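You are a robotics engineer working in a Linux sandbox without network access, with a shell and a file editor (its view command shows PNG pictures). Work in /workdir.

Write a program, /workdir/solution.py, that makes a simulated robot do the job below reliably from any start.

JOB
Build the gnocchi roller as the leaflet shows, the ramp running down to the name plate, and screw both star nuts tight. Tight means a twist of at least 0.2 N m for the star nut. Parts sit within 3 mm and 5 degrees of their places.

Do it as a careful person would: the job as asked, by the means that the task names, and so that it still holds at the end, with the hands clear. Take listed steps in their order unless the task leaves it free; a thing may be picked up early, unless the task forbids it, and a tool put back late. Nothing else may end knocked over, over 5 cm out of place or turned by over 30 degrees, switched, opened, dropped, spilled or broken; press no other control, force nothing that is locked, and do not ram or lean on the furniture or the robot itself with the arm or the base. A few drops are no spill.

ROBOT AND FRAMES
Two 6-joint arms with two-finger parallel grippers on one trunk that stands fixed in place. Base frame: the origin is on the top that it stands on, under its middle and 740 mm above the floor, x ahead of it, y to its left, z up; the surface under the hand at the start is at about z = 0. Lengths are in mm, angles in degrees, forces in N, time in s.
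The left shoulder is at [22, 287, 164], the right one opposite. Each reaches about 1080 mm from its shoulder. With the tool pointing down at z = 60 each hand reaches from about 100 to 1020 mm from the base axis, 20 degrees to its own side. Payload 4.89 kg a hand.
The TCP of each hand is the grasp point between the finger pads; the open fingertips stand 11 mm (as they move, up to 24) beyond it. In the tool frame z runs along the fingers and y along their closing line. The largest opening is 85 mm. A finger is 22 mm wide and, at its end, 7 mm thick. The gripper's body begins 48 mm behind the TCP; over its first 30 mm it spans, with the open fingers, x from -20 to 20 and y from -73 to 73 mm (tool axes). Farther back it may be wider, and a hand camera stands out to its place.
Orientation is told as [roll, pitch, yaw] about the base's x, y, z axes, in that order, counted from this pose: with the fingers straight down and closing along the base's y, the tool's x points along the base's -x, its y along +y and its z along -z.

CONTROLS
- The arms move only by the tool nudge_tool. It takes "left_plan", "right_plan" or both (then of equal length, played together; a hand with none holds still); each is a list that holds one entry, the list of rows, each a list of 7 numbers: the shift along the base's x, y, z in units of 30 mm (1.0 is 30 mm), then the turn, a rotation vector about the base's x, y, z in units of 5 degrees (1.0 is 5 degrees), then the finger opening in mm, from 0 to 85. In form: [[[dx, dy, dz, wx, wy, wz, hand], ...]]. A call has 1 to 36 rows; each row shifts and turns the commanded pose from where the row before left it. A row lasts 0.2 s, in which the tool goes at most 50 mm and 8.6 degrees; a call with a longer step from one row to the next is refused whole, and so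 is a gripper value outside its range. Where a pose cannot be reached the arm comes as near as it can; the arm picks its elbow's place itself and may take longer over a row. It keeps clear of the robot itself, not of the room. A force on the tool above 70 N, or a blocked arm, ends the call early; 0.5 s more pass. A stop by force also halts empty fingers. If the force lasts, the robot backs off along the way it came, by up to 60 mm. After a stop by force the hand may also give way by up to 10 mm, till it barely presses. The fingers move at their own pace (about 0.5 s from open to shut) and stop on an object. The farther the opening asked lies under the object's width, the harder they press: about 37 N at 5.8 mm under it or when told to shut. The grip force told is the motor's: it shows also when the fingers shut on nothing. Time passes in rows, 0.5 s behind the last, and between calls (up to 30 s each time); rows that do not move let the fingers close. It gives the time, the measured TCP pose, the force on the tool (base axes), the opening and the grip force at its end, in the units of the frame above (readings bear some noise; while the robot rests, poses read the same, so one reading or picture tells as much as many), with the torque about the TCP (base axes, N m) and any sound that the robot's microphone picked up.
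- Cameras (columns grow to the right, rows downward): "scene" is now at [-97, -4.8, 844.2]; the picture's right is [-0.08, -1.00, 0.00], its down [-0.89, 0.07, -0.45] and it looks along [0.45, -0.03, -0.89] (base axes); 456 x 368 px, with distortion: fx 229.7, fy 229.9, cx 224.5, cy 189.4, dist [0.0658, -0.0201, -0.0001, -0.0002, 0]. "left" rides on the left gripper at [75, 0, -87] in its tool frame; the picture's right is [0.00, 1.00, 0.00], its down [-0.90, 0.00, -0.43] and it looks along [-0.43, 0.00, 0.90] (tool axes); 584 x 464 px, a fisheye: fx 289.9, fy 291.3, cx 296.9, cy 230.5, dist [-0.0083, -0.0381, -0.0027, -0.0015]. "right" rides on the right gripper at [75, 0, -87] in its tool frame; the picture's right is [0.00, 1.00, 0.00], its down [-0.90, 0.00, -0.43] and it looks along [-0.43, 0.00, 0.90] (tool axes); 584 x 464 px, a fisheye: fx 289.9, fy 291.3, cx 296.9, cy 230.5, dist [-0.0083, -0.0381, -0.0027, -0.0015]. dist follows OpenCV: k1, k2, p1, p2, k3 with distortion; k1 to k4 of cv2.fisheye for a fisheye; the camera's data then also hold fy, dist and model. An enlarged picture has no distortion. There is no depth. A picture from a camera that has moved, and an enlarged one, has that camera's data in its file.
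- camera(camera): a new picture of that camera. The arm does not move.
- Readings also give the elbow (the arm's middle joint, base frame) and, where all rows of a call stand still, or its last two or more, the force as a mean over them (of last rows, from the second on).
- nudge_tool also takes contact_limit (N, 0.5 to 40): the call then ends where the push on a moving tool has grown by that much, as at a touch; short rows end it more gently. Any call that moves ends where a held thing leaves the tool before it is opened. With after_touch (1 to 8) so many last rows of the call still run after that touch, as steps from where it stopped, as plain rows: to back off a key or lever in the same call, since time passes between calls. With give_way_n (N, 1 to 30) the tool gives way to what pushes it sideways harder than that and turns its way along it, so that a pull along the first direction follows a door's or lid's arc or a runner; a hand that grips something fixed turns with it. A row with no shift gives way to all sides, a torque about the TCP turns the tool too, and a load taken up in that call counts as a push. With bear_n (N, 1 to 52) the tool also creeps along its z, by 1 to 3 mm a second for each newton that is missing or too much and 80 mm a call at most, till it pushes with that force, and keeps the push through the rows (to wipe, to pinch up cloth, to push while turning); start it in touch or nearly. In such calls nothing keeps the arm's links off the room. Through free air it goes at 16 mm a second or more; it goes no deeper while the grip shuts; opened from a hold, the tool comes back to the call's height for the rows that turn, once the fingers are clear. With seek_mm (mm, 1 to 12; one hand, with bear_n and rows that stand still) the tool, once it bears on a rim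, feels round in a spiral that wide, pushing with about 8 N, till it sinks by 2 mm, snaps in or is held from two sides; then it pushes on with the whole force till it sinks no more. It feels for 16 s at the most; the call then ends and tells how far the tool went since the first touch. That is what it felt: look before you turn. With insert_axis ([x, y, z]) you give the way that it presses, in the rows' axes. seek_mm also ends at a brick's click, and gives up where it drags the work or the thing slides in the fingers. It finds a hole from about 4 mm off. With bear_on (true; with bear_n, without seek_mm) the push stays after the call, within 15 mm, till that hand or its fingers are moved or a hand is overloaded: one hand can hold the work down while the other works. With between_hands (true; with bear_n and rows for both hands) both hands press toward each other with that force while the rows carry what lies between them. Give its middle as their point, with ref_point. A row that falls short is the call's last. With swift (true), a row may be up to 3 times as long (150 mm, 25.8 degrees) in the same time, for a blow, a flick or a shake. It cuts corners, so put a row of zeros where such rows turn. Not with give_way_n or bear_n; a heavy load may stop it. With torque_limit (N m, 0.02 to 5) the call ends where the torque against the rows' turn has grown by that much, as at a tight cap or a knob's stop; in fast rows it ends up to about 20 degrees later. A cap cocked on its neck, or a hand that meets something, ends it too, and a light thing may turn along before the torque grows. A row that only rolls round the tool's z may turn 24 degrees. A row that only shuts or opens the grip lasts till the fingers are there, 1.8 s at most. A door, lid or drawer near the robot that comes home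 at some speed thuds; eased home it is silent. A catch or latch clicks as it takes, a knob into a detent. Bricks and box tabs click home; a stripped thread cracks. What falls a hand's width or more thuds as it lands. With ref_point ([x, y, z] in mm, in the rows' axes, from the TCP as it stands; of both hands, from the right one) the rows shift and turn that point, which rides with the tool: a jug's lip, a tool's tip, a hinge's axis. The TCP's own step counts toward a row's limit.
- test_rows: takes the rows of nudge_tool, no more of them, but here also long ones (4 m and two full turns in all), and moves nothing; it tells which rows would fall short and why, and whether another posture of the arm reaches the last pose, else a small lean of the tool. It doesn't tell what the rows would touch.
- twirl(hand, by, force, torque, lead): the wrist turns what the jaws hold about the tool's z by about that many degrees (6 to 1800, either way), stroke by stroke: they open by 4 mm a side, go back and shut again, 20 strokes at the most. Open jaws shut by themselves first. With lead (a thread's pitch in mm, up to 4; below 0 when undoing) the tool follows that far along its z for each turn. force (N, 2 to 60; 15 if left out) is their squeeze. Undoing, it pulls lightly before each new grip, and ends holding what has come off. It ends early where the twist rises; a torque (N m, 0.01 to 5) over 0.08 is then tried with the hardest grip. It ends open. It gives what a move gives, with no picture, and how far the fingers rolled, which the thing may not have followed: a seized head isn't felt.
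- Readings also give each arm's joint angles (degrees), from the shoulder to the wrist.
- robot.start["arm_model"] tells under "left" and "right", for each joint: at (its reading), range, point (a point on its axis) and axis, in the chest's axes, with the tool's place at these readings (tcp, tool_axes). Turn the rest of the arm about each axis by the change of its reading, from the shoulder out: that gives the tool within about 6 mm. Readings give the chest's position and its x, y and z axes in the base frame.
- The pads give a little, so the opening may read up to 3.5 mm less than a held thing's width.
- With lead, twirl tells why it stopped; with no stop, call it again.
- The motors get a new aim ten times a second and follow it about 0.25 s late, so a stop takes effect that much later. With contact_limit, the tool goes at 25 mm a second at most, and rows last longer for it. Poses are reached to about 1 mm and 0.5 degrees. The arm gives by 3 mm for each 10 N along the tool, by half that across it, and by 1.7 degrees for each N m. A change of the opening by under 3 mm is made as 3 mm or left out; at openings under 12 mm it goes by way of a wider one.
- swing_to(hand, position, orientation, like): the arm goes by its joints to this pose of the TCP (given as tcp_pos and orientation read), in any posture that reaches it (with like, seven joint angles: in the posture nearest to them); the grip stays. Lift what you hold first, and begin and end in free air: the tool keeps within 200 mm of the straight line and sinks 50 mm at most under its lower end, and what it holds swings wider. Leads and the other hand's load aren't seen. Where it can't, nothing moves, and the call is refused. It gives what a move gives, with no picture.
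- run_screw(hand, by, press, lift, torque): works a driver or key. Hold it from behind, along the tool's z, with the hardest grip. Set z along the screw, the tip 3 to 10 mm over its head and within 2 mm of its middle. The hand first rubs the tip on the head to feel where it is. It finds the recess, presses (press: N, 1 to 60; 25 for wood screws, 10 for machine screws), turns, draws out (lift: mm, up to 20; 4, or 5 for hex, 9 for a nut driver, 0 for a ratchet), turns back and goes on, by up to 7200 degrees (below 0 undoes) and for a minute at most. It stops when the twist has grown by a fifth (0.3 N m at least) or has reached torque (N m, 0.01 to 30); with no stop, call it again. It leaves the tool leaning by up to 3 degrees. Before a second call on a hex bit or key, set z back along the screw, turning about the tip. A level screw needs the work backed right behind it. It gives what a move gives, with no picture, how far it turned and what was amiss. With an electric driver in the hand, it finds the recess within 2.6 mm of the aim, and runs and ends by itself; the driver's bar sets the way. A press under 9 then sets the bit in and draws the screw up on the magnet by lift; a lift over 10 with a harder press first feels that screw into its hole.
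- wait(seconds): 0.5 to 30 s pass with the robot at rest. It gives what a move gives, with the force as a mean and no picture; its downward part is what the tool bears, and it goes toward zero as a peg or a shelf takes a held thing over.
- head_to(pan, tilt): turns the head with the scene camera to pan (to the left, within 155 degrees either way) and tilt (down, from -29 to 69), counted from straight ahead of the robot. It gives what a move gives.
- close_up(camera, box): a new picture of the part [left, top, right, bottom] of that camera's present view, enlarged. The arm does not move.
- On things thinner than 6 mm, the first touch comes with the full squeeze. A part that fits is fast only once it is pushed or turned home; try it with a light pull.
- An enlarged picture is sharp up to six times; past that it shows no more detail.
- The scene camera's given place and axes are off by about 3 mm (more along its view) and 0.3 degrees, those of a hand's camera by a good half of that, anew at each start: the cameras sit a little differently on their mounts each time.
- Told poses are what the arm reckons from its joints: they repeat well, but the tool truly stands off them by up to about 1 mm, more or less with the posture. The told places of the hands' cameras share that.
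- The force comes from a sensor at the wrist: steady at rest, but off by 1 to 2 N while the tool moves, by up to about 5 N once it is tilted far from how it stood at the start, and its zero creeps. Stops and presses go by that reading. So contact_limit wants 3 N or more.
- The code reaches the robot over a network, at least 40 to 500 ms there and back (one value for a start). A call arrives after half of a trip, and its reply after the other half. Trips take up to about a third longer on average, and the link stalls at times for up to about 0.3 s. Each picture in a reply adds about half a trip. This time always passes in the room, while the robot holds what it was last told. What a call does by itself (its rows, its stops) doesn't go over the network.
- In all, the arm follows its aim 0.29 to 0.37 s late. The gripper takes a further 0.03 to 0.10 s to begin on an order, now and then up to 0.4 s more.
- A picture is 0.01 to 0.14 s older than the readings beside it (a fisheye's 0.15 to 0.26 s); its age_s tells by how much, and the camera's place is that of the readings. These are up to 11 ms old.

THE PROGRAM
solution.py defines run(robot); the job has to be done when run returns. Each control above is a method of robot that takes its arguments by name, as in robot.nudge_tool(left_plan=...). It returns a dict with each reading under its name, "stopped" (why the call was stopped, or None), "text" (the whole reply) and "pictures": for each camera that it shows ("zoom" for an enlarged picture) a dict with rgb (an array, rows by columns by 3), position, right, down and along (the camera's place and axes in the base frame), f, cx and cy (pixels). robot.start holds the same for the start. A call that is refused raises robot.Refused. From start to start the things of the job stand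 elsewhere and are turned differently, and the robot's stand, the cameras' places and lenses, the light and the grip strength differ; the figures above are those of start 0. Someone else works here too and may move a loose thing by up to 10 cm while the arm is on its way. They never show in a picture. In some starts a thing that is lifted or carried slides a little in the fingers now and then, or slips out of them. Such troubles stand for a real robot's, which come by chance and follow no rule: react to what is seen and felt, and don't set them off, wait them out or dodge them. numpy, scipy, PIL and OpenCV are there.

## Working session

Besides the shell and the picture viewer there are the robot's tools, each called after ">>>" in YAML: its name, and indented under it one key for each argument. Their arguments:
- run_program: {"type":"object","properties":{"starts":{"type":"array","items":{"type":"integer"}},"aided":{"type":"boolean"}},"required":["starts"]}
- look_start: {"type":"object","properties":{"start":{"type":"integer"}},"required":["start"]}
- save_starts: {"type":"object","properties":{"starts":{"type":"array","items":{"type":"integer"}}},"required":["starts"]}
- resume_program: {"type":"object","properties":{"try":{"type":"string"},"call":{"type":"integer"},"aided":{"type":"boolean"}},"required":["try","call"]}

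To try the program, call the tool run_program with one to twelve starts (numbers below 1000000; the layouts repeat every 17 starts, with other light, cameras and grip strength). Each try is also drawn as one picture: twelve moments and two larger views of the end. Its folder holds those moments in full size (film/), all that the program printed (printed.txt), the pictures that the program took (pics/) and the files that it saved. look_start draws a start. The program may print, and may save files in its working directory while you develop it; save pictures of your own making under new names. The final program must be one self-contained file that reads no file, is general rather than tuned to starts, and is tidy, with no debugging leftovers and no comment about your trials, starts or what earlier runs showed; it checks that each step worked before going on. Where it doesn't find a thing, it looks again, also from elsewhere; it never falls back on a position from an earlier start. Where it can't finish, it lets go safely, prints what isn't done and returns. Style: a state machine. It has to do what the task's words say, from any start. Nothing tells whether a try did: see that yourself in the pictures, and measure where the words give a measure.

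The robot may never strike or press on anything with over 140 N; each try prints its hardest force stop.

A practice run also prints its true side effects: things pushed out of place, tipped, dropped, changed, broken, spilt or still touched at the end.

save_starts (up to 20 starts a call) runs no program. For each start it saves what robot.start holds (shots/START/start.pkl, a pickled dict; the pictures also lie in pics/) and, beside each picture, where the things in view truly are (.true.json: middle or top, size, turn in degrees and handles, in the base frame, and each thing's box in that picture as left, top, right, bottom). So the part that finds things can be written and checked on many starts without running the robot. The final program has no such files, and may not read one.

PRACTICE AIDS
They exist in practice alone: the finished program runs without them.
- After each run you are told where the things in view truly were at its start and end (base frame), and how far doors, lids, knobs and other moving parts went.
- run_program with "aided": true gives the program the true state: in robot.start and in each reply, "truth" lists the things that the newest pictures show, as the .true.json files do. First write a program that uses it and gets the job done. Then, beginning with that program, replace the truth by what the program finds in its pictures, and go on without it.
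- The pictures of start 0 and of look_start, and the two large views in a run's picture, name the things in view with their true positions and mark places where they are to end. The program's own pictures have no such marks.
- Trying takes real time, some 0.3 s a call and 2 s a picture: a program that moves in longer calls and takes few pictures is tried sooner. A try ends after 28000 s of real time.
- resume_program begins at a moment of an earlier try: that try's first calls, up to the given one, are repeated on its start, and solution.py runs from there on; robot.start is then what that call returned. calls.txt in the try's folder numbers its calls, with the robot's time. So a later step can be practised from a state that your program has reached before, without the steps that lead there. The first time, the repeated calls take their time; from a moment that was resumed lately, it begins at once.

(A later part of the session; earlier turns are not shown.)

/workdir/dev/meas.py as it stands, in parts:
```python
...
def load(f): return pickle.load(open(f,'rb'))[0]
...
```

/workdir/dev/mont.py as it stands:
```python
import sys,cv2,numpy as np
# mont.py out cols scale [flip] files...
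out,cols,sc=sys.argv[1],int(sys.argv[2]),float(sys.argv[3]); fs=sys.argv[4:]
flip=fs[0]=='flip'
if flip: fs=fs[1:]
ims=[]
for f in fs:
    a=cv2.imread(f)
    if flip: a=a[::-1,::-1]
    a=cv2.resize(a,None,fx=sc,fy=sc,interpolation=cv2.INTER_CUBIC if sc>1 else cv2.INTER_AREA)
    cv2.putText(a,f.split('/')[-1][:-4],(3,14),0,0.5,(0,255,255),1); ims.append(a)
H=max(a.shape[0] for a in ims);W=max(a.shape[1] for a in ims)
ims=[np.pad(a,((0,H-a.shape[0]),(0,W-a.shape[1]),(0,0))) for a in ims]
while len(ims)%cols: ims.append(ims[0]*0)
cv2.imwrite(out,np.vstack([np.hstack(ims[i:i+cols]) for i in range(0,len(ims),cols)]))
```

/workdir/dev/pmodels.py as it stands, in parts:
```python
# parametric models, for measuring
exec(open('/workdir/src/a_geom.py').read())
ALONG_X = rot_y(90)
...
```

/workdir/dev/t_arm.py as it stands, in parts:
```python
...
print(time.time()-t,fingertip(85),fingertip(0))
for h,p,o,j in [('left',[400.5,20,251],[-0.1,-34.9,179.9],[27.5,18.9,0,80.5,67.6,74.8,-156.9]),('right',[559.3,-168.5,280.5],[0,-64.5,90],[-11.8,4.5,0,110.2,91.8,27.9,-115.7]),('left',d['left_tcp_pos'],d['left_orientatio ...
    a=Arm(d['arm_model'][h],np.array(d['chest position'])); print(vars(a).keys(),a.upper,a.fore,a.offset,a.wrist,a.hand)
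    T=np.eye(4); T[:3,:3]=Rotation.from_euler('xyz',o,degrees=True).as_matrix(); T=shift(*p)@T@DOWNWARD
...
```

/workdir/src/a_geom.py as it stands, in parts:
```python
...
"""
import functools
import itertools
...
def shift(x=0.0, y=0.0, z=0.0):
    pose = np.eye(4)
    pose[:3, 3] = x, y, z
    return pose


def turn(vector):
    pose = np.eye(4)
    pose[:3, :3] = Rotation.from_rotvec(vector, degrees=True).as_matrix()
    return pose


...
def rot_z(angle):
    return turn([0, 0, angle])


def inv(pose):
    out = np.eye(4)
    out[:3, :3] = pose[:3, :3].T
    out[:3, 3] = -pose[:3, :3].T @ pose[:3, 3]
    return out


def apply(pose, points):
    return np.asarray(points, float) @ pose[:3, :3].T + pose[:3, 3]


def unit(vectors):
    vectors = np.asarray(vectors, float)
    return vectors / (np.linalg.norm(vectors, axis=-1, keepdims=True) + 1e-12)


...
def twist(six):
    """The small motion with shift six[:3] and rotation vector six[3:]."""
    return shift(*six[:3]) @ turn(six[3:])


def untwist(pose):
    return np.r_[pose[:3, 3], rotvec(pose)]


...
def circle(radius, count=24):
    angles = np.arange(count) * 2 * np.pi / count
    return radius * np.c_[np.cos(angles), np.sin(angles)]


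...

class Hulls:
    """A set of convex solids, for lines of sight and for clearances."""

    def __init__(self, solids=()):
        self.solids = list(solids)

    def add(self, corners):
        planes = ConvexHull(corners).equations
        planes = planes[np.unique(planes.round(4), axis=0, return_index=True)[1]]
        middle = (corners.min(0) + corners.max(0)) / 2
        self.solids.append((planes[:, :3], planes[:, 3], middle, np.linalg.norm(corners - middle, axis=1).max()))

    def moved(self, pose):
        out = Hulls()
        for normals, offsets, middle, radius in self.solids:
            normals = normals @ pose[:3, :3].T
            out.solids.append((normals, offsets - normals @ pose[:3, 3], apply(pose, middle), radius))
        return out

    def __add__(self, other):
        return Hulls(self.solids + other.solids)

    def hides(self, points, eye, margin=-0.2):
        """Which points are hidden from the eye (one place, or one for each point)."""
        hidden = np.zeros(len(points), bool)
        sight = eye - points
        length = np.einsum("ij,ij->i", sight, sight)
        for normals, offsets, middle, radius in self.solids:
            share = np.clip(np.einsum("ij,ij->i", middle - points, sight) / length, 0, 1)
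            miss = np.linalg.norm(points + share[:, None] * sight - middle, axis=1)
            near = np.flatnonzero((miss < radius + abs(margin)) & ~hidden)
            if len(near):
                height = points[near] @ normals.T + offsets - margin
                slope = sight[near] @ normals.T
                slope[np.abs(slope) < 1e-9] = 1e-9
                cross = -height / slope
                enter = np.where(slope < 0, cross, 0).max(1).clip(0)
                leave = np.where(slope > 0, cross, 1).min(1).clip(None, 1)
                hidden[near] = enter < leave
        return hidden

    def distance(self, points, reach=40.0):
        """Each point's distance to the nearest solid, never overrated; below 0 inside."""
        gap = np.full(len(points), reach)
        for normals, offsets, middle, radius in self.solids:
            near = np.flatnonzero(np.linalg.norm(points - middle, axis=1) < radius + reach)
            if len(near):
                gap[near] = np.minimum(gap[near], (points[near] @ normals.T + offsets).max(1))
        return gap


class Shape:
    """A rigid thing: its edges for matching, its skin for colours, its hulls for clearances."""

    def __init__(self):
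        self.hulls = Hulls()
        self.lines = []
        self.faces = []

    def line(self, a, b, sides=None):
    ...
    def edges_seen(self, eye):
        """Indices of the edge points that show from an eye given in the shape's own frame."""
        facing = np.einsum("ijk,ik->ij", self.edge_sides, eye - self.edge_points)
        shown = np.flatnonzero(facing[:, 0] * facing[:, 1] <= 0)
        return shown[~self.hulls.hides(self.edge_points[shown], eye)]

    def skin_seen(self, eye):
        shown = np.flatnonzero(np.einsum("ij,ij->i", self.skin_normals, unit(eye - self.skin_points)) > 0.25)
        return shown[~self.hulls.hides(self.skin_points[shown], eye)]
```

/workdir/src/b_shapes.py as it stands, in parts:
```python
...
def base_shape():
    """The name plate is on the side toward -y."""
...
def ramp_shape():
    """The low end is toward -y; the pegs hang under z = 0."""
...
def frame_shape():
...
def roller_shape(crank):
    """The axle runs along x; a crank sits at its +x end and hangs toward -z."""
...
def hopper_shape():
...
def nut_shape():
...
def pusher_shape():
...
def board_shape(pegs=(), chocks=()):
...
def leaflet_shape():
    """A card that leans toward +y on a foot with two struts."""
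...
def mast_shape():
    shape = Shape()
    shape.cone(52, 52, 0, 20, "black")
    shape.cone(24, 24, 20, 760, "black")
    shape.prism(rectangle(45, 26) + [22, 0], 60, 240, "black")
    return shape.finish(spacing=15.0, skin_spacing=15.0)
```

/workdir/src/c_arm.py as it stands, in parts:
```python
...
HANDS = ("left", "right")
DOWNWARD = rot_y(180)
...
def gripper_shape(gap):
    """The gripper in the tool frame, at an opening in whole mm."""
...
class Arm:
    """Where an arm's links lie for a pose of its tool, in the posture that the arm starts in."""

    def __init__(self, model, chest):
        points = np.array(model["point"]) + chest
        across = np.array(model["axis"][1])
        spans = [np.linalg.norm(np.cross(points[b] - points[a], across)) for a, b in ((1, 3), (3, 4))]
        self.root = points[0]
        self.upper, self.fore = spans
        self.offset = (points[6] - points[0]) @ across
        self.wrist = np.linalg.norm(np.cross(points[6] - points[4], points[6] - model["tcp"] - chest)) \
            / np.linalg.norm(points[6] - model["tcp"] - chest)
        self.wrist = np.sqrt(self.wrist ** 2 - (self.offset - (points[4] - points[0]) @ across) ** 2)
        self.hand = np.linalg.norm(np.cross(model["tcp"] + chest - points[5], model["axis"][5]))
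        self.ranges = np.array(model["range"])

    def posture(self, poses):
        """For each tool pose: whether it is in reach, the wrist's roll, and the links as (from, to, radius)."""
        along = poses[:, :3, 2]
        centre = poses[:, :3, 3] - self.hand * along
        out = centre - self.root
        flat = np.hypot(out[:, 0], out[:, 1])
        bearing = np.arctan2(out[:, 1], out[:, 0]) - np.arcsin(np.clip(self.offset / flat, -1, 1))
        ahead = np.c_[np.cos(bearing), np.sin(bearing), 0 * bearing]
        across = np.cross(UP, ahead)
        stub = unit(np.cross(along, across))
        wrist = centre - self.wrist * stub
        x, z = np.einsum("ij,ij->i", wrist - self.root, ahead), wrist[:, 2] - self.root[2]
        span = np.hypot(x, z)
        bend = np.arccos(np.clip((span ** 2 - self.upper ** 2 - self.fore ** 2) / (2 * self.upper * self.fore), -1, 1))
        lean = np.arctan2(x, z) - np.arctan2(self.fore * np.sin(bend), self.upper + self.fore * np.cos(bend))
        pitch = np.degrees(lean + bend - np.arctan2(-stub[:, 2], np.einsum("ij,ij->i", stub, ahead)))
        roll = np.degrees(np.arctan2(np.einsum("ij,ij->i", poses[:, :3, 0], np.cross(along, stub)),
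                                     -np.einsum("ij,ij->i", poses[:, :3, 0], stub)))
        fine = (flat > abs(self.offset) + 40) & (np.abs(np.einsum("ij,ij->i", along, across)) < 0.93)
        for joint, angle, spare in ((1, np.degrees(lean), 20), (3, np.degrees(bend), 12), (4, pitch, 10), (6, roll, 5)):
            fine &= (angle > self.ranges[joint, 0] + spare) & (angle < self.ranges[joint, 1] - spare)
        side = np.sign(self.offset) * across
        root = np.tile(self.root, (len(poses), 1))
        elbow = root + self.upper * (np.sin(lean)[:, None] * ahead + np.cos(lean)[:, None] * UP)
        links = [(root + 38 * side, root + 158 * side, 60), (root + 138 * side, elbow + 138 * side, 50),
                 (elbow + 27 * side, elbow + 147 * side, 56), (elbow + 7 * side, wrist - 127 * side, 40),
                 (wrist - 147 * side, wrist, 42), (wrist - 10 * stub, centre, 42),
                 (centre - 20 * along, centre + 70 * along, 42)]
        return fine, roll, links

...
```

>>> run_program:
  starts: [0,2,3,4,7,8,9,15,16]
  aided: true

```text
start 0: the program ran to its end; ended at 61 s after 42 calls; force stops 0; side effects: none; picture: runs/007_start0/film.png
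truly, at the start (base frame, mm): gnocchi roller base middle [361.0, -35.0, 61.0], turned 135.0 degrees; ridged ramp middle [474.0, -205.0, 28.0], turned -45.0 degrees; side frame middle [569.0, -315.0, 59.0], turned 135.0 degrees; side frame middle [520.0, -265.0, 59.0], turned 135.0 degrees; plain roller middle [192.0, 65.0, 34.0], turned -128.0 degrees; crank roller middle [141.0, 149.0, 30.0], turned -128.0 degrees; hopper middle [651.0, -177.0, 33.0], turned 135.0 degrees; dough pusher middle [325.0, 124.0, 30.0], turned 177.0 degrees; star nut middle [547.0, -78.0, 29.0], turned -175.0 degrees; star nut middle [156.0, 253.0, 37.0], turned 142.0 degrees; gnocchi roller leaflet middle [158.0, -244.0, 133.0], turned 134.0 degrees; side frame board middle [566.0, -212.0, 19.0], turned 135.0 degrees; roller board middle [162.0, 140.0, 10.0], turned 142.0 degrees
truly, at the end (base frame, mm): gnocchi roller base middle [361.0, -35.0, 61.0], turned 135.0 degrees; ridged ramp middle [474.0, -205.0, 28.0], turned -45.0 degrees; side frame middle [569.0, -315.0, 59.0], turned 135.0 degrees; side frame middle [520.0, -265.0, 59.0], turned 135.0 degrees; plain roller middle [192.0, 65.0, 34.0], turned -128.0 degrees; crank roller middle [141.0, 149.0, 30.0], turned -128.0 degrees; hopper middle [651.0, -177.0, 33.0], turned 135.0 degrees; dough pusher middle [325.0, 124.0, 30.0], turned 177.0 degrees; star nut middle [547.0, -78.0, 29.0], turned -175.0 degrees; star nut middle [156.0, 253.0, 37.0], turned 142.0 degrees; roller board middle [162.0, 140.0, 10.0], turned 142.0 degrees

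start 2: the program ran to its end; ended at 48 s after 42 calls; force stops 0; side effects: none; picture: runs/007_start2/film.png
truly, at the start (base frame, mm): gnocchi roller base middle [364.0, 45.0, 61.0], turned 49.0 degrees; ridged ramp middle [148.0, -49.0, 28.0], turned -135.0 degrees; side frame middle [39.0, -145.0, 59.0], turned 45.0 degrees; side frame middle [88.0, -95.0, 59.0], turned 45.0 degrees; plain roller middle [424.0, 247.0, 34.0], turned 134.0 degrees; crank roller middle [514.0, 286.0, 30.0], turned 134.0 degrees; hopper middle [138.0, -248.0, 33.0], turned 41.0 degrees; dough pusher middle [519.0, 151.0, 46.0], turned 44.0 degrees; star nut middle [257.0, -146.0, 37.0], turned 45.0 degrees; star nut middle [615.0, 258.0, 37.0], turned 44.0 degrees; roller board middle [502.0, 267.0, 10.0], turned 44.0 degrees; gnocchi roller leaflet middle [184.0, 239.0, 133.0], turned 60.0 degrees
truly, at the end (base frame, mm): gnocchi roller base middle [364.0, 45.0, 61.0], turned 49.0 degrees; ridged ramp middle [148.0, -49.0, 28.0], turned -135.0 degrees; side frame middle [39.0, -145.0, 59.0], turned 45.0 degrees; side frame middle [88.0, -95.0, 59.0], turned 45.0 degrees; plain roller middle [424.0, 247.0, 34.0], turned 134.0 degrees; crank roller middle [514.0, 286.0, 30.0], turned 134.0 degrees; hopper middle [138.0, -248.0, 33.0], turned 41.0 degrees; dough pusher middle [519.0, 151.0, 46.0], turned 44.0 degrees; star nut middle [257.0, -146.0, 37.0], turned 45.0 degrees; star nut middle [615.0, 258.0, 37.0], turned 44.0 degrees; roller board middle [502.0, 267.0, 10.0], turned 44.0 degrees; gnocchi roller leaflet middle [184.0, 239.0, 133.0], turned 60.0 degrees

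start 3: the program ran to its end; ended at 51 s after 42 calls; force stops 0; side effects: none; picture: runs/007_start3/film.png
truly, at the start (base frame, mm): gnocchi roller base middle [433.0, 53.0, 61.0], turned 91.0 degrees; ridged ramp middle [390.0, -180.0, 28.0], turned -90.0 degrees; side frame middle [380.0, -325.0, 59.0], turned 90.0 degrees; side frame middle [380.0, -255.0, 59.0], turned 90.0 degrees; plain roller middle [428.0, 223.0, 34.0], turned 174.0 degrees; crank roller middle [472.0, 311.0, 30.0], turned 174.0 degrees; hopper middle [522.0, -313.0, 33.0], turned 166.0 degrees; dough pusher middle [563.0, 211.0, 46.0], turned 84.0 degrees; star nut middle [549.0, -114.0, 11.0], turned 34.0 degrees; star nut middle [567.0, 354.0, 37.0], turned 84.0 degrees; side frame board middle [450.0, -250.0, 19.0], turned 90.0 degrees; roller board middle [475.0, 288.0, 10.0], turned 84.0 degrees
truly, at the end (base frame, mm): gnocchi roller base middle [433.0, 53.0, 61.0], turned 91.0 degrees; ridged ramp middle [390.0, -180.0, 28.0], turned -90.0 degrees; side frame middle [380.0, -325.0, 59.0], turned 90.0 degrees; side frame middle [380.0, -255.0, 59.0], turned 90.0 degrees; plain roller middle [428.0, 223.0, 34.0], turned 174.0 degrees; crank roller middle [472.0, 311.0, 30.0], turned 174.0 degrees; hopper middle [522.0, -313.0, 33.0], turned 166.0 degrees; dough pusher middle [563.0, 211.0, 46.0], turned 84.0 degrees; star nut middle [549.0, -114.0, 11.0], turned 34.0 degrees; star nut middle [567.0, 354.0, 37.0], turned 84.0 degrees; roller board middle [475.0, 288.0, 10.0], turned 84.0 degrees

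start 4: the program ran to its end; ended at 48 s after 42 calls; force stops 0; side effects: none; picture: runs/007_start4/film.png
truly, at the start (base frame, mm): gnocchi roller base middle [451.0, 35.0, 61.0], turned 98.0 degrees; ridged ramp middle [390.0, -180.0, 28.0], turned -90.0 degrees; side frame middle [380.0, -325.0, 59.0], turned 90.0 degrees; side frame middle [380.0, -255.0, 59.0], turned 90.0 degrees; plain roller middle [433.0, 224.0, 34.0], turned 176.0 degrees; crank roller middle [474.0, 314.0, 30.0], turned 176.0 degrees; hopper middle [535.0, -285.0, 33.0], turned 90.0 degrees; dough pusher middle [567.0, 216.0, 46.0], turned 86.0 degrees; star nut middle [565.0, -134.0, 21.0], turned 66.0 degrees; star nut middle [569.0, 359.0, 37.0], turned 86.0 degrees; side frame board middle [450.0, -250.0, 19.0], turned 90.0 degrees; roller board middle [478.0, 291.0, 10.0], turned 86.0 degrees; gnocchi roller leaflet middle [178.0, -64.0, 133.0], turned 90.0 degrees
truly, at the end (base frame, mm): gnocchi roller base middle [451.0, 35.0, 61.0], turned 98.0 degrees; ridged ramp middle [390.0, -180.0, 28.0], turned -90.0 degrees; side frame middle [380.0, -325.0, 59.0], turned 90.0 degrees; side frame middle [380.0, -255.0, 59.0], turned 90.0 degrees; plain roller middle [433.0, 224.0, 34.0], turned 176.0 degrees; crank roller middle [474.0, 314.0, 30.0], turned 176.0 degrees; hopper middle [535.0, -285.0, 33.0], turned 90.0 degrees; dough pusher middle [567.0, 216.0, 46.0], turned 86.0 degrees; star nut middle [565.0, -134.0, 21.0], turned 66.0 degrees; star nut middle [569.0, 359.0, 37.0], turned 86.0 degrees; roller board middle [478.0, 291.0, 10.0], turned 86.0 degrees

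start 7: the program ran to its end; ended at 59 s after 42 calls; force stops 0; side effects: none; picture: runs/007_start7/film.png
truly, at the start (base frame, mm): gnocchi roller base middle [432.0, 30.0, 61.0], turned 91.0 degrees; ridged ramp middle [390.0, -180.0, 28.0], turned -90.0 degrees; side frame middle [380.0, -325.0, 59.0], turned 90.0 degrees; side frame middle [380.0, -255.0, 59.0], turned 90.0 degrees; plain roller middle [427.0, 224.0, 34.0], turned -180.0 degrees; crank roller middle [461.0, 316.0, 30.0], turned -180.0 degrees; hopper middle [567.0, -315.0, 33.0], turned -177.0 degrees; dough pusher middle [530.0, 140.0, 20.0], turned -16.0 degrees; star nut middle [531.0, -145.0, 29.0], turned 158.0 degrees; star nut middle [551.0, 369.0, 37.0], turned 90.0 degrees; roller board middle [466.0, 294.0, 10.0], turned 90.0 degrees; side frame board middle [450.0, -250.0, 19.0], turned 90.0 degrees; gnocchi roller leaflet middle [182.0, -21.0, 133.0], turned 95.0 degrees
truly, at the end (base frame, mm): gnocchi roller base middle [432.0, 30.0, 61.0], turned 91.0 degrees; ridged ramp middle [390.0, -180.0, 28.0], turned -90.0 degrees; side frame middle [380.0, -325.0, 59.0], turned 90.0 degrees; side frame middle [380.0, -255.0, 59.0], turned 90.0 degrees; plain roller middle [427.0, 224.0, 34.0], turned -180.0 degrees; crank roller middle [461.0, 316.0, 30.0], turned -180.0 degrees; hopper middle [567.0, -315.0, 33.0], turned -177.0 degrees; dough pusher middle [530.0, 140.0, 20.0], turned -16.0 degrees; star nut middle [531.0, -145.0, 29.0], turned 158.0 degrees; star nut middle [551.0, 369.0, 37.0], turned 90.0 degrees; roller board middle [466.0, 294.0, 10.0], turned 90.0 degrees

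start 8: the program ran to its end; ended at 57 s after 42 calls; force stops 0; side effects: none; picture: runs/007_start8/film.png
truly, at the start (base frame, mm): gnocchi roller base middle [430.0, 20.0, 61.0], turned 90.0 degrees; ridged ramp middle [390.0, -180.0, 28.0], turned -90.0 degrees; side frame middle [380.0, -325.0, 59.0], turned 90.0 degrees; side frame middle [380.0, -255.0, 59.0], turned 90.0 degrees; plain roller middle [449.0, 228.0, 34.0], turned -179.0 degrees; crank roller middle [482.0, 321.0, 30.0], turned -179.0 degrees; hopper middle [504.0, -330.0, 33.0], turned 138.0 degrees; dough pusher middle [558.0, 151.0, 30.0], turned 0.0 degrees; star nut middle [573.0, -112.0, 11.0], turned 83.0 degrees; star nut middle [421.0, 181.0, 21.0], turned -87.0 degrees; side frame board middle [450.0, -250.0, 19.0], turned 90.0 degrees; roller board middle [488.0, 299.0, 10.0], turned 91.0 degrees; gnocchi roller leaflet middle [184.0, -45.0, 133.0], turned 87.0 degrees
truly, at the end (base frame, mm): gnocchi roller base middle [430.0, 20.0, 61.0], turned 90.0 degrees; ridged ramp middle [390.0, -180.0, 28.0], turned -90.0 degrees; side frame middle [380.0, -325.0, 59.0], turned 90.0 degrees; side frame middle [380.0, -255.0, 59.0], turned 90.0 degrees; plain roller middle [449.0, 228.0, 34.0], turned -179.0 degrees; crank roller middle [482.0, 321.0, 30.0], turned -179.0 degrees; hopper middle [504.0, -330.0, 33.0], turned 138.0 degrees; dough pusher middle [558.0, 151.0, 30.0], turned 0.0 degrees; star nut middle [573.0, -112.0, 11.0], turned 83.0 degrees; star nut middle [421.0, 181.0, 21.0], turned -87.0 degrees; roller board middle [488.0, 299.0, 10.0], turned 91.0 degrees; gnocchi roller leaflet middle [185.0, -45.0, 133.0], turned 87.0 degrees

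start 9: the program ran to its end; ended at 55 s after 42 calls; force stops 0; side effects: none; picture: runs/007_start9/film.png
truly, at the start (base frame, mm): gnocchi roller base middle [325.0, 0.0, 61.0], turned 135.0 degrees; ridged ramp middle [438.0, -170.0, 28.0], turned -45.0 degrees; side frame middle [534.0, -279.0, 59.0], turned 135.0 degrees; side frame middle [484.0, -230.0, 59.0], turned 135.0 degrees; plain roller middle [130.0, 116.0, 34.0], turned -148.0 degrees; crank roller middle [110.0, 213.0, 30.0], turned -148.0 degrees; hopper middle [624.0, -107.0, 33.0], turned -154.0 degrees; dough pusher middle [184.0, 69.0, 30.0], turned 3.0 degrees; star nut middle [535.0, -61.0, 37.0], turned 135.0 degrees; star nut middle [158.0, 306.0, 37.0], turned 122.0 degrees; gnocchi roller leaflet middle [155.0, -237.0, 133.0], turned 130.0 degrees; side frame board middle [530.0, -177.0, 19.0], turned 135.0 degrees
truly, at the end (base frame, mm): gnocchi roller base middle [325.0, 0.0, 61.0], turned 135.0 degrees; ridged ramp middle [438.0, -170.0, 28.0], turned -45.0 degrees; side frame middle [534.0, -279.0, 59.0], turned 135.0 degrees; side frame middle [484.0, -230.0, 59.0], turned 135.0 degrees; plain roller middle [130.0, 116.0, 34.0], turned -148.0 degrees; crank roller middle [110.0, 213.0, 30.0], turned -148.0 degrees; hopper middle [624.0, -107.0, 33.0], turned -154.0 degrees; dough pusher middle [184.0, 69.0, 30.0], turned 3.0 degrees; star nut middle [535.0, -61.0, 37.0], turned 135.0 degrees; star nut middle [158.0, 306.0, 37.0], turned 122.0 degrees; roller board middle [126.0, 197.0, 10.0], turned 122.0 degrees

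start 15: the program ran to its end; ended at 50 s after 42 calls; force stops 0; side effects: none; picture: runs/007_start15/film.png
truly, at the start (base frame, mm): gnocchi roller base middle [430.0, 20.0, 61.0], turned 90.0 degrees; ridged ramp middle [393.0, -183.0, 28.0], turned -91.0 degrees; side frame middle [379.0, -328.0, 59.0], turned 89.0 degrees; side frame middle [381.0, -258.0, 59.0], turned 89.0 degrees; plain roller middle [373.0, 230.0, 34.0], turned 177.0 degrees; crank roller middle [412.0, 321.0, 30.0], turned 177.0 degrees; hopper middle [507.0, -327.0, 33.0], turned -100.0 degrees; dough pusher middle [422.0, 161.0, 30.0], turned 149.0 degrees; star nut middle [544.0, -169.0, 28.0], turned 100.0 degrees; star nut middle [560.0, 150.0, 12.0], turned -19.0 degrees; side frame board middle [451.0, -255.0, 19.0], turned 89.0 degrees; roller board middle [416.0, 298.0, 10.0], turned 87.0 degrees
truly, at the end (base frame, mm): gnocchi roller base middle [430.0, 20.0, 61.0], turned 90.0 degrees; ridged ramp middle [393.0, -183.0, 28.0], turned -91.0 degrees; side frame middle [379.0, -328.0, 59.0], turned 89.0 degrees; side frame middle [381.0, -258.0, 59.0], turned 89.0 degrees; plain roller middle [373.0, 230.0, 34.0], turned 177.0 degrees; crank roller middle [412.0, 321.0, 30.0], turned 177.0 degrees; hopper middle [507.0, -327.0, 33.0], turned -100.0 degrees; dough pusher middle [422.0, 161.0, 30.0], turned 149.0 degrees; star nut middle [544.0, -169.0, 28.0], turned 100.0 degrees; star nut middle [560.0, 150.0, 12.0], turned -19.0 degrees; roller board middle [416.0, 298.0, 10.0], turned 87.0 degrees; gnocchi roller leaflet middle [171.0, -63.0, 133.0], turned 93.0 degrees; side frame board middle [451.0, -255.0, 19.0], turned 89.0 degrees

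start 16: the program ran to its end; ended at 54 s after 42 calls; force stops 0; side effects: none; picture: runs/007_start16/film.png
truly, at the start (base frame, mm): gnocchi roller base middle [445.0, 48.0, 61.0], turned 94.0 degrees; ridged ramp middle [390.0, -180.0, 28.0], turned -90.0 degrees; side frame middle [380.0, -325.0, 59.0], turned 90.0 degrees; side frame middle [380.0, -255.0, 59.0], turned 90.0 degrees; plain roller middle [400.0, 219.0, 34.0], turned 177.0 degrees; crank roller middle [439.0, 310.0, 30.0], turned 177.0 degrees; hopper middle [494.0, -324.0, 33.0], turned 108.0 degrees; dough pusher middle [546.0, 179.0, 46.0], turned 11.0 degrees; star nut middle [567.0, -230.0, 29.0], turned 100.0 degrees; star nut middle [532.0, 358.0, 37.0], turned 87.0 degrees; side frame board middle [450.0, -250.0, 19.0], turned 90.0 degrees; roller board middle [443.0, 287.0, 10.0], turned 87.0 degrees; gnocchi roller leaflet middle [179.0, 55.0, 133.0], turned 90.0 degrees
truly, at the end (base frame, mm): gnocchi roller base middle [445.0, 48.0, 61.0], turned 94.0 degrees; ridged ramp middle [390.0, -180.0, 28.0], turned -90.0 degrees; side frame middle [380.0, -325.0, 59.0], turned 90.0 degrees; side frame middle [380.0, -255.0, 59.0], turned 90.0 degrees; plain roller middle [400.0, 219.0, 34.0], turned 177.0 degrees; crank roller middle [439.0, 310.0, 30.0], turned 177.0 degrees; hopper middle [494.0, -324.0, 33.0], turned 108.0 degrees; dough pusher middle [546.0, 179.0, 46.0], turned 11.0 degrees; star nut middle [567.0, -230.0, 29.0], turned 100.0 degrees; star nut middle [532.0, 358.0, 37.0], turned 87.0 degrees; roller board middle [443.0, 287.0, 10.0], turned 87.0 degrees; gnocchi roller leaflet middle [190.0, 61.0, 133.0], turned 87.0 degrees
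```

```bash
cd /workdir; python3 - <<'E'
import re
s=open('src/a_geom.py').read()
s=s.replace('''        self.solids.append((planes[:, :3], planes[:, 3], middle, np.linalg.norm(corners - middle, axis=1).max()))
''','''        radius = np.linalg.norm(corners - middle, axis=1).max()
        self.solids.append(Solid(planes[:, :3], planes[:, 3], middle, radius, corners))
''')
s=s.replace('''class Hulls:''','''Solid = collections.namedtuple("Solid", "normals offsets middle radius corners")


class Hulls:''')
s=s.replace("import functools","import collections\nimport functools")
a=s.index("    def moved(self, pose):"); b=s.index("class Shape:")
s=s[:a]+'''    def moved(self, pose):
        out = Hulls()
        for normals, offsets, middle, radius, corners in self.solids:
            normals = normals @ pose[:3, :3].T
            out.solids.append(Solid(normals, offsets - normals @ pose[:3, 3], apply(pose, middle), radius,
                                    apply(pose, corners)))
        return out

    def __add__(self, other):
        return Hulls(self.solids + other.solids)

    def hides(self, points, eye, margin=-0.2):
        """Which points are hidden from the eye."""
        hidden = np.zeros(len(points), bool)
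        sight = eye - points
        length = np.einsum("ij,ij->i", sight, sight)
        for normals, offsets, middle, radius, _ in self.solids:
            share = np.clip(np.einsum("ij,ij->i", middle - points, sight) / length, 0, 1)
            miss = np.linalg.norm(points + share[:, None] * sight - middle, axis=1)
            near = np.flatnonzero((miss < radius + abs(margin)) & ~hidden)
            if len(near):
                height = points[near] @ normals.T + offsets - margin
                slope = sight[near] @ normals.T
                slope[np.abs(slope) < 1e-9] = 1e-9
                cross = -height / slope
                enter = np.where(slope < 0, cross, 0).max(1).clip(0)
                leave = np.where(slope > 0, cross, 1).min(1).clip(None, 1)
                hidden[near] = enter < leave
        return hidden

    def distance(self, points, reach=30.0):
        """Each point's distance to the nearest solid, up to reach and never overrated; below 0 inside."""
        gap = np.full(len(points), reach)
        x, y, z = np.ascontiguousarray(points.T)
        low, high = points.min(0) - reach, points.max(0) + reach
        for solid in self.solids:
            a, b = solid.corners.min(0), solid.corners.max(0)
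            if np.all(a < high) and np.all(b > low):
                a, b = a - reach, b + reach
                near = np.flatnonzero((z < b[2]) & (z > a[2]) & (x < b[0]) & (x > a[0]) & (y < b[1]) & (y > a[1]))
                if len(near):
                    gap[near] = np.minimum(gap[near], (points[near] @ solid.normals.T + solid.offsets).max(1))
        return gap


'''+s[b:]
open('src/a_geom.py','w').write(s)
s=open('src/c_arm.py').read()
a=s.index("    def __init__(self, model, chest):"); b=s.index("    def posture(")
s=s[:a]+'''    wrist, hand = 100.0, 242.0

    def __init__(self, model, chest):
        points = np.array(model["point"]) + chest
        across = np.array(model["axis"][1])
        self.root = points[0]
        self.upper, self.fore = (np.linalg.norm(np.cross(points[b] - points[a], across)) for a, b in ((1, 3), (3, 4)))
        self.offset = (points[6] - points[0]) @ across
        self.ranges = np.array(model["range"])

'''+s[b:]
open('src/c_arm.py','w').write(s)
E
cat > src/d_view.py <<'E'


# ---------------------------------------------------------------- pictures

def camera_pose(picture):
    pose = shift(*picture["position"])
    pose[:3, :3] = Rotation.from_matrix(np.c_[picture["right"], picture["down"], picture["along"]]).as_matrix()
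    return pose


def lens_pixels(lens, local):
    """Where points in a camera's own frame lie in its plain, distorted picture."""
    flat = np.hypot(local[:, 0], local[:, 1]) + 1e-9
    k = lens["dist"]
    if lens["model"] == "fisheye":
        angle = np.arctan2(flat, local[:, 2])
        radius = angle * (1 + k[0] * angle ** 2 + k[1] * angle ** 4)
    else:
        slope = np.minimum(flat / np.maximum(local[:, 2], 1), 1.6)
        radius = slope * (1 + k[0] * slope ** 2 + k[1] * slope ** 4)
    return local[:, :2] * (radius / flat)[:, None] * [lens["f"], lens["fy"]] + [lens["cx"], lens["cy"]]


class View:
    """Enlarged pictures from one place of a camera, joined, with the robot's own body masked out."""

    def __init__(self, pictures, correction=np.eye(4)):
        self.told = camera_pose(pictures[0])
        self.correct(correction)
        self.focal = max(picture["f"] for picture in pictures)
        spans = np.array([[(np.array(corner) - [p["cx"], p["cy"]]) / p["f"] * self.focal
                           for corner in ((0, 0), p["rgb"].shape[1::-1])] for p in pictures])
        self.centre = -spans[:, 0].min(0)
        self.size = np.round(spans[:, 1].max(0) + self.centre).astype(int)
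        self.rgb = np.zeros((self.size[1], self.size[0], 3), np.uint8)
        self.open = np.zeros(self.rgb.shape[:2], np.uint8)
        for picture, span in zip(pictures, spans):
            scale = self.focal / picture["f"]
            warp = np.c_[scale * np.eye(2), span[0] + self.centre]
            piece = cv2.warpAffine(picture["rgb"], warp, self.size, borderMode=cv2.BORDER_REPLICATE)
            covered = cv2.warpAffine(np.ones(picture["rgb"].shape[:2], np.uint8), warp, self.size) > 0
            self.rgb[covered], self.open[covered] = piece[covered], 1
        self.open = cv2.erode(self.open, np.ones((7, 7)), borderValue=0)
        self.tone = cv2.GaussianBlur(np.sqrt(self.rgb.astype(np.float32) + 4), (0, 0), 0.9)
        self.table_tint = np.zeros(2)

    def correct(self, correction):
        self.pose = self.told @ correction
        self.eye = self.pose[:3, 3]

    def local(self, points):
        return (points - self.eye) @ self.pose[:3, :3]

    def project(self, points):
        local = self.local(points)
        return local[..., :2] / np.maximum(local[..., 2:], 1) * self.focal + self.centre

    def pick(self, image, pixels):
        """The image's values at these pixels, those of its border where they lie outside."""
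        column = (pixels[..., 0] + 0.5).astype(np.int32).clip(0, self.size[0] - 1)
        row = (pixels[..., 1] + 0.5).astype(np.int32).clip(0, self.size[1] - 1)
        return image[row, column]

    def shows(self, points):
        return self.pick(self.open, self.project(points)) > 0

    def mask(self, corner_sets, margin):
        """Masks out convex bodies, each given by its corners."""
        for corners in corner_sets:
            depth = self.local(corners)[:, 2]
            if depth.min() > 5:
                outline = cv2.convexHull(self.project(corners).clip(-2e4, 2e4).astype(np.int32))
                cv2.fillConvexPoly(self.open, outline, 0)
                cv2.polylines(self.open, [outline], True, 0, int(2 * margin * self.focal / depth.mean()) + 3)

    @functools.cached_property
    def tint(self):
        """Red against green and green against blue, as logarithms, and the brightness likewise."""
        light = 2 * np.log(cv2.GaussianBlur(self.tone, (0, 0), 0.8))
        brightness = light.mean(2)
        brightness -= np.percentile(brightness[self.open > 0], 80) if self.open.any() else 0
        return np.dstack([light[..., 0] - light[..., 1], light[..., 1] - light[..., 2], brightness])


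# ---------------------------------------------------------------- fitting a model to a picture

@dataclass
class Sighting:
    """A fitted pose, with the share and the length (mm) of the model's edges that the picture bears out."""
    pose: np.ndarray
    edges: float = 0.0
    length: float = 0.0
    colour: float = 0.0


def edges_in_view(shape, pose, view, others):
    shown = shape.edges_seen(apply(inv(pose), view.eye))
    shown = shown[view.shows(apply(pose, shape.edge_points[shown]))]
    return shown[~others.hides(apply(pose, shape.edge_points[shown]), view.eye, 0.5)]


def match_edges(shape, shown, pose, view, reach):
    """For model edge points: the way across the edge, how far the picture's edge lies that way (within
    reach), how clear it is, the length that each point stands for, and the size of a pixel there."""
    points = apply(pose, shape.edge_points[shown])
    sight = points - view.eye
    across = np.cross(unit(sight), shape.edge_ways[shown] @ pose[:3, :3].T)
    lengths = shape.edge_lengths[shown] * np.linalg.norm(across, axis=1)
    across = unit(across)
    pixels = view.project(points)
    tangents = unit(view.project(points + 0.1 * np.cross(across, unit(sight))) - pixels)
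    normals = np.c_[-tangents[:, 1], tangents[:, 0]]
    gain = np.einsum("ij,ij->i", view.project(points + 0.1 * across) - pixels, normals) / 0.1
    normals *= np.sign(gain)[:, None]
    pixel = 1 / np.maximum(np.abs(gain), 1e-3)
    span = max(reach / np.median(pixel), 2.0)
    steps = np.arange(-np.ceil(span) - 1, np.ceil(span) + 1.5)
    grid = (pixels[:, None] + steps[:, None] * normals[:, None]).astype(np.float32)
    profile = sum(cv2.remap(view.tone, grid + np.float32(k * tangents[:, None]), None, cv2.INTER_LINEAR,
                            borderMode=cv2.BORDER_REPLICATE) for k in (-3, -1.5, 0, 1.5, 3)) / 5
    slope = np.linalg.norm(np.diff(profile, axis=1), axis=2)
    steps = steps[:-1] + 0.5
    peaks = (slope[:, 1:-1] >= slope[:, :-2]) & (slope[:, 1:-1] > slope[:, 2:])
    merit = peaks * np.sqrt(np.clip(slope[:, 1:-1] - 0.06, 0, 0.6)) * np.exp(-(steps[1:-1] / span) ** 2)
    best, rows = merit.argmax(1) + 1, np.arange(len(points))
    before, peak, after = slope[rows, best - 1], slope[rows, best], slope[rows, best + 1]
    offsets = steps[best] + 0.5 * (before - after) / np.minimum(before - 2 * peak + after, -1e-6)
    clear = (merit.max(1) > 0) * np.clip((peak - 0.08) / 0.2, 0, 1)
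    return points, across, np.clip(offsets, -span - 1, span + 1) * pixel, clear, lengths, pixel


def edge_equations(shape, shown, pose, view, reach, frame):
    """Normal equations for a small motion of the shape, taken in the given frame."""
    points, across, offsets, clear, lengths, pixel = match_edges(shape, shown, pose, view, reach)
    ways = across @ frame[:3, :3]
    rows = np.c_[ways, np.radians(np.cross(apply(inv(frame), points), ways))]
    spread = 0.3 * reach + 0.3 * pixel
    weights = clear * lengths / 4 / (spread ** 2 + pixel ** 2 / 4) / (1 + (offsets / spread) ** 2) ** 1.5
    return rows.T @ (rows * weights[:, None]), rows.T @ (weights * offsets)


def fit(shape, pose, views, others, slack, axes=np.eye(4), reaches=(5, 3, 2, 1.2, 0.8, 0.6)):
    """Moves a pose till the shape's edges lie on those in the pictures. Slack tells how unsure the pose is,
    as shifts along and turns about the given axes, through the shape's middle."""
    frame = shift(*apply(pose, shape.middle) - axes[:3, 3]) @ axes
    stiffness = 1 / np.square(slack)
    start, moved, shown, shown_at = pose, np.zeros(6), None, None
    for reach in np.repeat(reaches, 2):
        if shown is None or np.abs(moved - shown_at).max() > 2:
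            shown, shown_at = [edges_in_view(shape, pose, view, others) for view in views], moved
        matrix, vector = np.diag(stiffness), -stiffness * moved
        for view, indices in zip(views, shown):
            if len(indices):
                more = edge_equations(shape, indices, pose, view, reach, frame @ shift(*moved[:3]))
                matrix, vector = matrix + more[0], vector + more[1]
        step = np.linalg.solve(matrix, vector)
        moved = untwist(shift(*moved[:3] + step[:3]) @ turn(step[3:]) @ turn(moved[3:]))
        pose = frame @ twist(moved) @ inv(frame) @ start
    return judge(shape, pose, views, others)


def judge(shape, pose, views, others):
    """How well the pictures bear out a pose."""
    found = total = 0.0
    for view in views:
        shown = edges_in_view(shape, pose, view, others)
        if len(shown):
            _, _, offsets, clear, lengths, pixel = match_edges(shape, shown, pose, view, 0.8)
            found += np.sum(lengths * clear * np.exp(-(offsets / (0.45 + 0.7 * pixel)) ** 2))
            total += lengths.sum()
    return Sighting(pose, found / max(total, 1.0), found)
E
cat > dev/common.py <<'E'
import pickle,time,glob,sys,os,json
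for f in sorted(glob.glob('/workdir/src/*.py')): exec(compile(open(f).read(),f,'exec'))
def pose_of(r,h):
    T=np.eye(4); T[:3,:3]=Rotation.from_euler('xyz',r[h+'_orientation'],degrees=True).as_matrix(); return shift(*r[h+'_tcp_pos'])@T@DOWNWARD
def draw(view,items,others=Hulls()):
    im=view.rgb[:,:,::-1].copy(); im[view.open==0]=im[view.open==0]//2+np.array([60,0,0],np.uint8)
    for shape,pose,*txt in items:
        idx=edges_in_view(shape,pose,view,others)
        for q in view.project(apply(pose,shape.edge_points[idx])): cv2.circle(im,tuple((q*16).astype(int)),6,(255,0,255),-1,cv2.LINE_AA,4)
        if txt: cv2.putText(im,txt[0],tuple(view.project(pose[None,:3,3])[0].clip(10,view.size-30).astype(int)),0,0.5,(0,255,255),1)
    return im
def truth_poses(t,shape):
    "all poses that agree with a truth entry"
    c=np.array(t['centre']); out=[]
    mid=shape.middle
    for sgn in((1,) if t['tilt']==0 else (1,-1)):
        for ax in ((rot_x,) if t['tilt']==0 else (rot_x,rot_y)):
          for extra in ((0,) if t['tilt']==0 else (0,90)):
            R=rot_z(t['yaw']+extra)@ax(sgn*t['tilt']); out.append(shift(*c)@R@shift(*-mid))
    return out
E
cat > dev/t_col.py <<'E'
exec(open('/workdir/dev/common.py').read())
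SH={'gnocchi roller base':base_shape(),'ridged ramp':ramp_shape(),'side frame':frame_shape(),'plain roller':roller_shape(0),'crank roller':roller_shape(1),'hopper':hopper_shape(),'dough pusher':pusher_shape(),'star nut':nut_shape(),'gnocchi roller leaflet':leaflet_shape(),'side frame board':board_shape([(-75,70),(-5,70)]),'roller board':board_shape((),[(-70,40),(5,-20)])}
def mkview(pics,r,arms,hand=None):
    v=View(pics)
    for h in HANDS:
        T=pose_of(r,h); v.mask([apply(T,s.corners) for s in gripper_shape(85).in_view.solids],1.5 if hand else 8)
        if not hand:
            ball=unit(np.array(list(itertools.product((-1,0,1),repeat=3))))
            v.mask([np.r_[a[0]+ball*rr,b[0]+ball*rr] for a,b,rr in arms[h].posture(T[None])[2]],10)
    return v
def loadrun(d):
    out,am,chest=pickle.load(open(d+'/survey.pkl','rb')); arms={h:Arm(am[h],np.array(chest)) for h in HANDS}
    tr={}
    for tag,p,r in out:
        for t in r['truth']:
            k=(t['name'],tuple(np.round(np.array(t['centre'])/30)) if t['name'] in('side frame','star nut') else 0); tr.setdefault(k,t)
    tiles=[p for tag,p,r in out if tag=='tile']
    views=[('scene',mkview(tiles,out[1][2],arms))]
    for tag,p,r in out:
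        if tag in('wide','near'):
            h=min(HANDS,key=lambda h:np.linalg.norm(np.array(r[h+'_tcp_pos'])-p['position'])); views.append((h,mkview([p],r,arms,h)))
    return list(tr.values()),views
if __name__=='__main__':
    data=[]; truths={}
    for d in sorted(glob.glob('/workdir/runs/007_*')):
        tr,views=loadrun(d); items=[]
        for t in tr:
            s=SH[t['name']]; P=truth_poses(t,s)
            if len(P)>1: P=[max((fit(s,p,[v for _,v in views],Hulls(),[1,1,1,3,3,3],reaches=(2,1)) for p in P),key=lambda x:x.length).pose]
            items.append((s,P[0],t['name']))
        truths[d]=[(n,p) for s,p,n in items]
        mast=mast_shape().hulls
        for vi,(cam,v) in enumerate(views):
            allh=sum((s.hulls.moved(p) for s,p,n in items),mast)
            rec={}
            for s,p,n in items:
                oth=sum((a.hulls.moved(b) for a,b,c in items if b is not p),mast)
                if 'leaflet' not in n and v.shows(apply(p,s.edge_points)).mean()>0.3: p=fit(s,p,[v],oth,[3,3,1,.3,.3,1],reaches=(5,2,1)).pose
                i=s.skin_seen(apply(inv(p),v.eye)); X=apply(p,s.skin_points[i]); ok=v.shows(X)&~oth.hides(X,v.eye,2)
                for c in set(s.skin_colours):
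                    m=ok&(s.skin_colours[i]==c)
                    if m.any(): rec.setdefault(c,[]).append(v.pick(v.tint,v.project(X[m])))
            base=[p for s,p,n in items if 'base' in n][0]
            X=apply(base,np.array([(x,y,0.5) for x in range(-420,420,8) for y in range(-140,200,8)])); ok=v.shows(X)&~allh.hides(X,v.eye,3)
            rec['table']=[v.pick(v.tint,v.project(X[ok]))]
            data.append((d,vi,cam,{k:np.concatenate(x) for k,x in rec.items()}))
            if vi==0 and d[-2:] in('t2','t9'): cv2.imwrite('/workdir/view/sc%s.png'%d[-1],draw(v,items,mast))
    pickle.dump(data,open('/workdir/dev/col.pkl','wb')); pickle.dump(truths,open('/workdir/dev/truths.pkl','wb'))
E
time python3 dev/t_col.py; cd view; python3 ../dev/mont.py a.png 2 0.7 sc2.png sc9.png
```

```text
Traceback (most recent call last):
  File "/workdir/dev/t_col.py", line 26, in <module>
    tr,views=loadrun(d); items=[]
             ~~~~~~~^^^
  File "/workdir/dev/t_col.py", line 18, in loadrun
    views=[('scene',mkview(tiles,out[1][2],arms))]
                    ~~~~~~^^^^^^^^^^^^^^^^^^^^^^
  File "/workdir/dev/t_col.py", line 6, in mkview
    T=pose_of(r,h); v.mask([apply(T,s.corners) for s in gripper_shape(85).in_view.solids],1.5 if hand else 8)
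  File "<string>", line 4, in pose_of
KeyError: 'left_orientation'

real	0m0.790s
user	0m0.830s
sys	0m0.125s
[ WARN:0@0.009] global loadsave.cpp:275 findDecoder imread_('sc2.png'): can't open/read file: check file path/integrity
Traceback (most recent call last):
  File "/workdir/view/../dev/mont.py", line 10, in <module>
    a=cv2.resize(a,None,fx=sc,fy=sc,interpolation=cv2.INTER_CUBIC if sc>1 else cv2.INTER_AREA)
cv2.error: OpenCV(4.12.0) /io/opencv/modules/imgproc/src/resize.cpp:4208: error: (-215:Assertion failed) !ssize.empty() in function 'resize'
```

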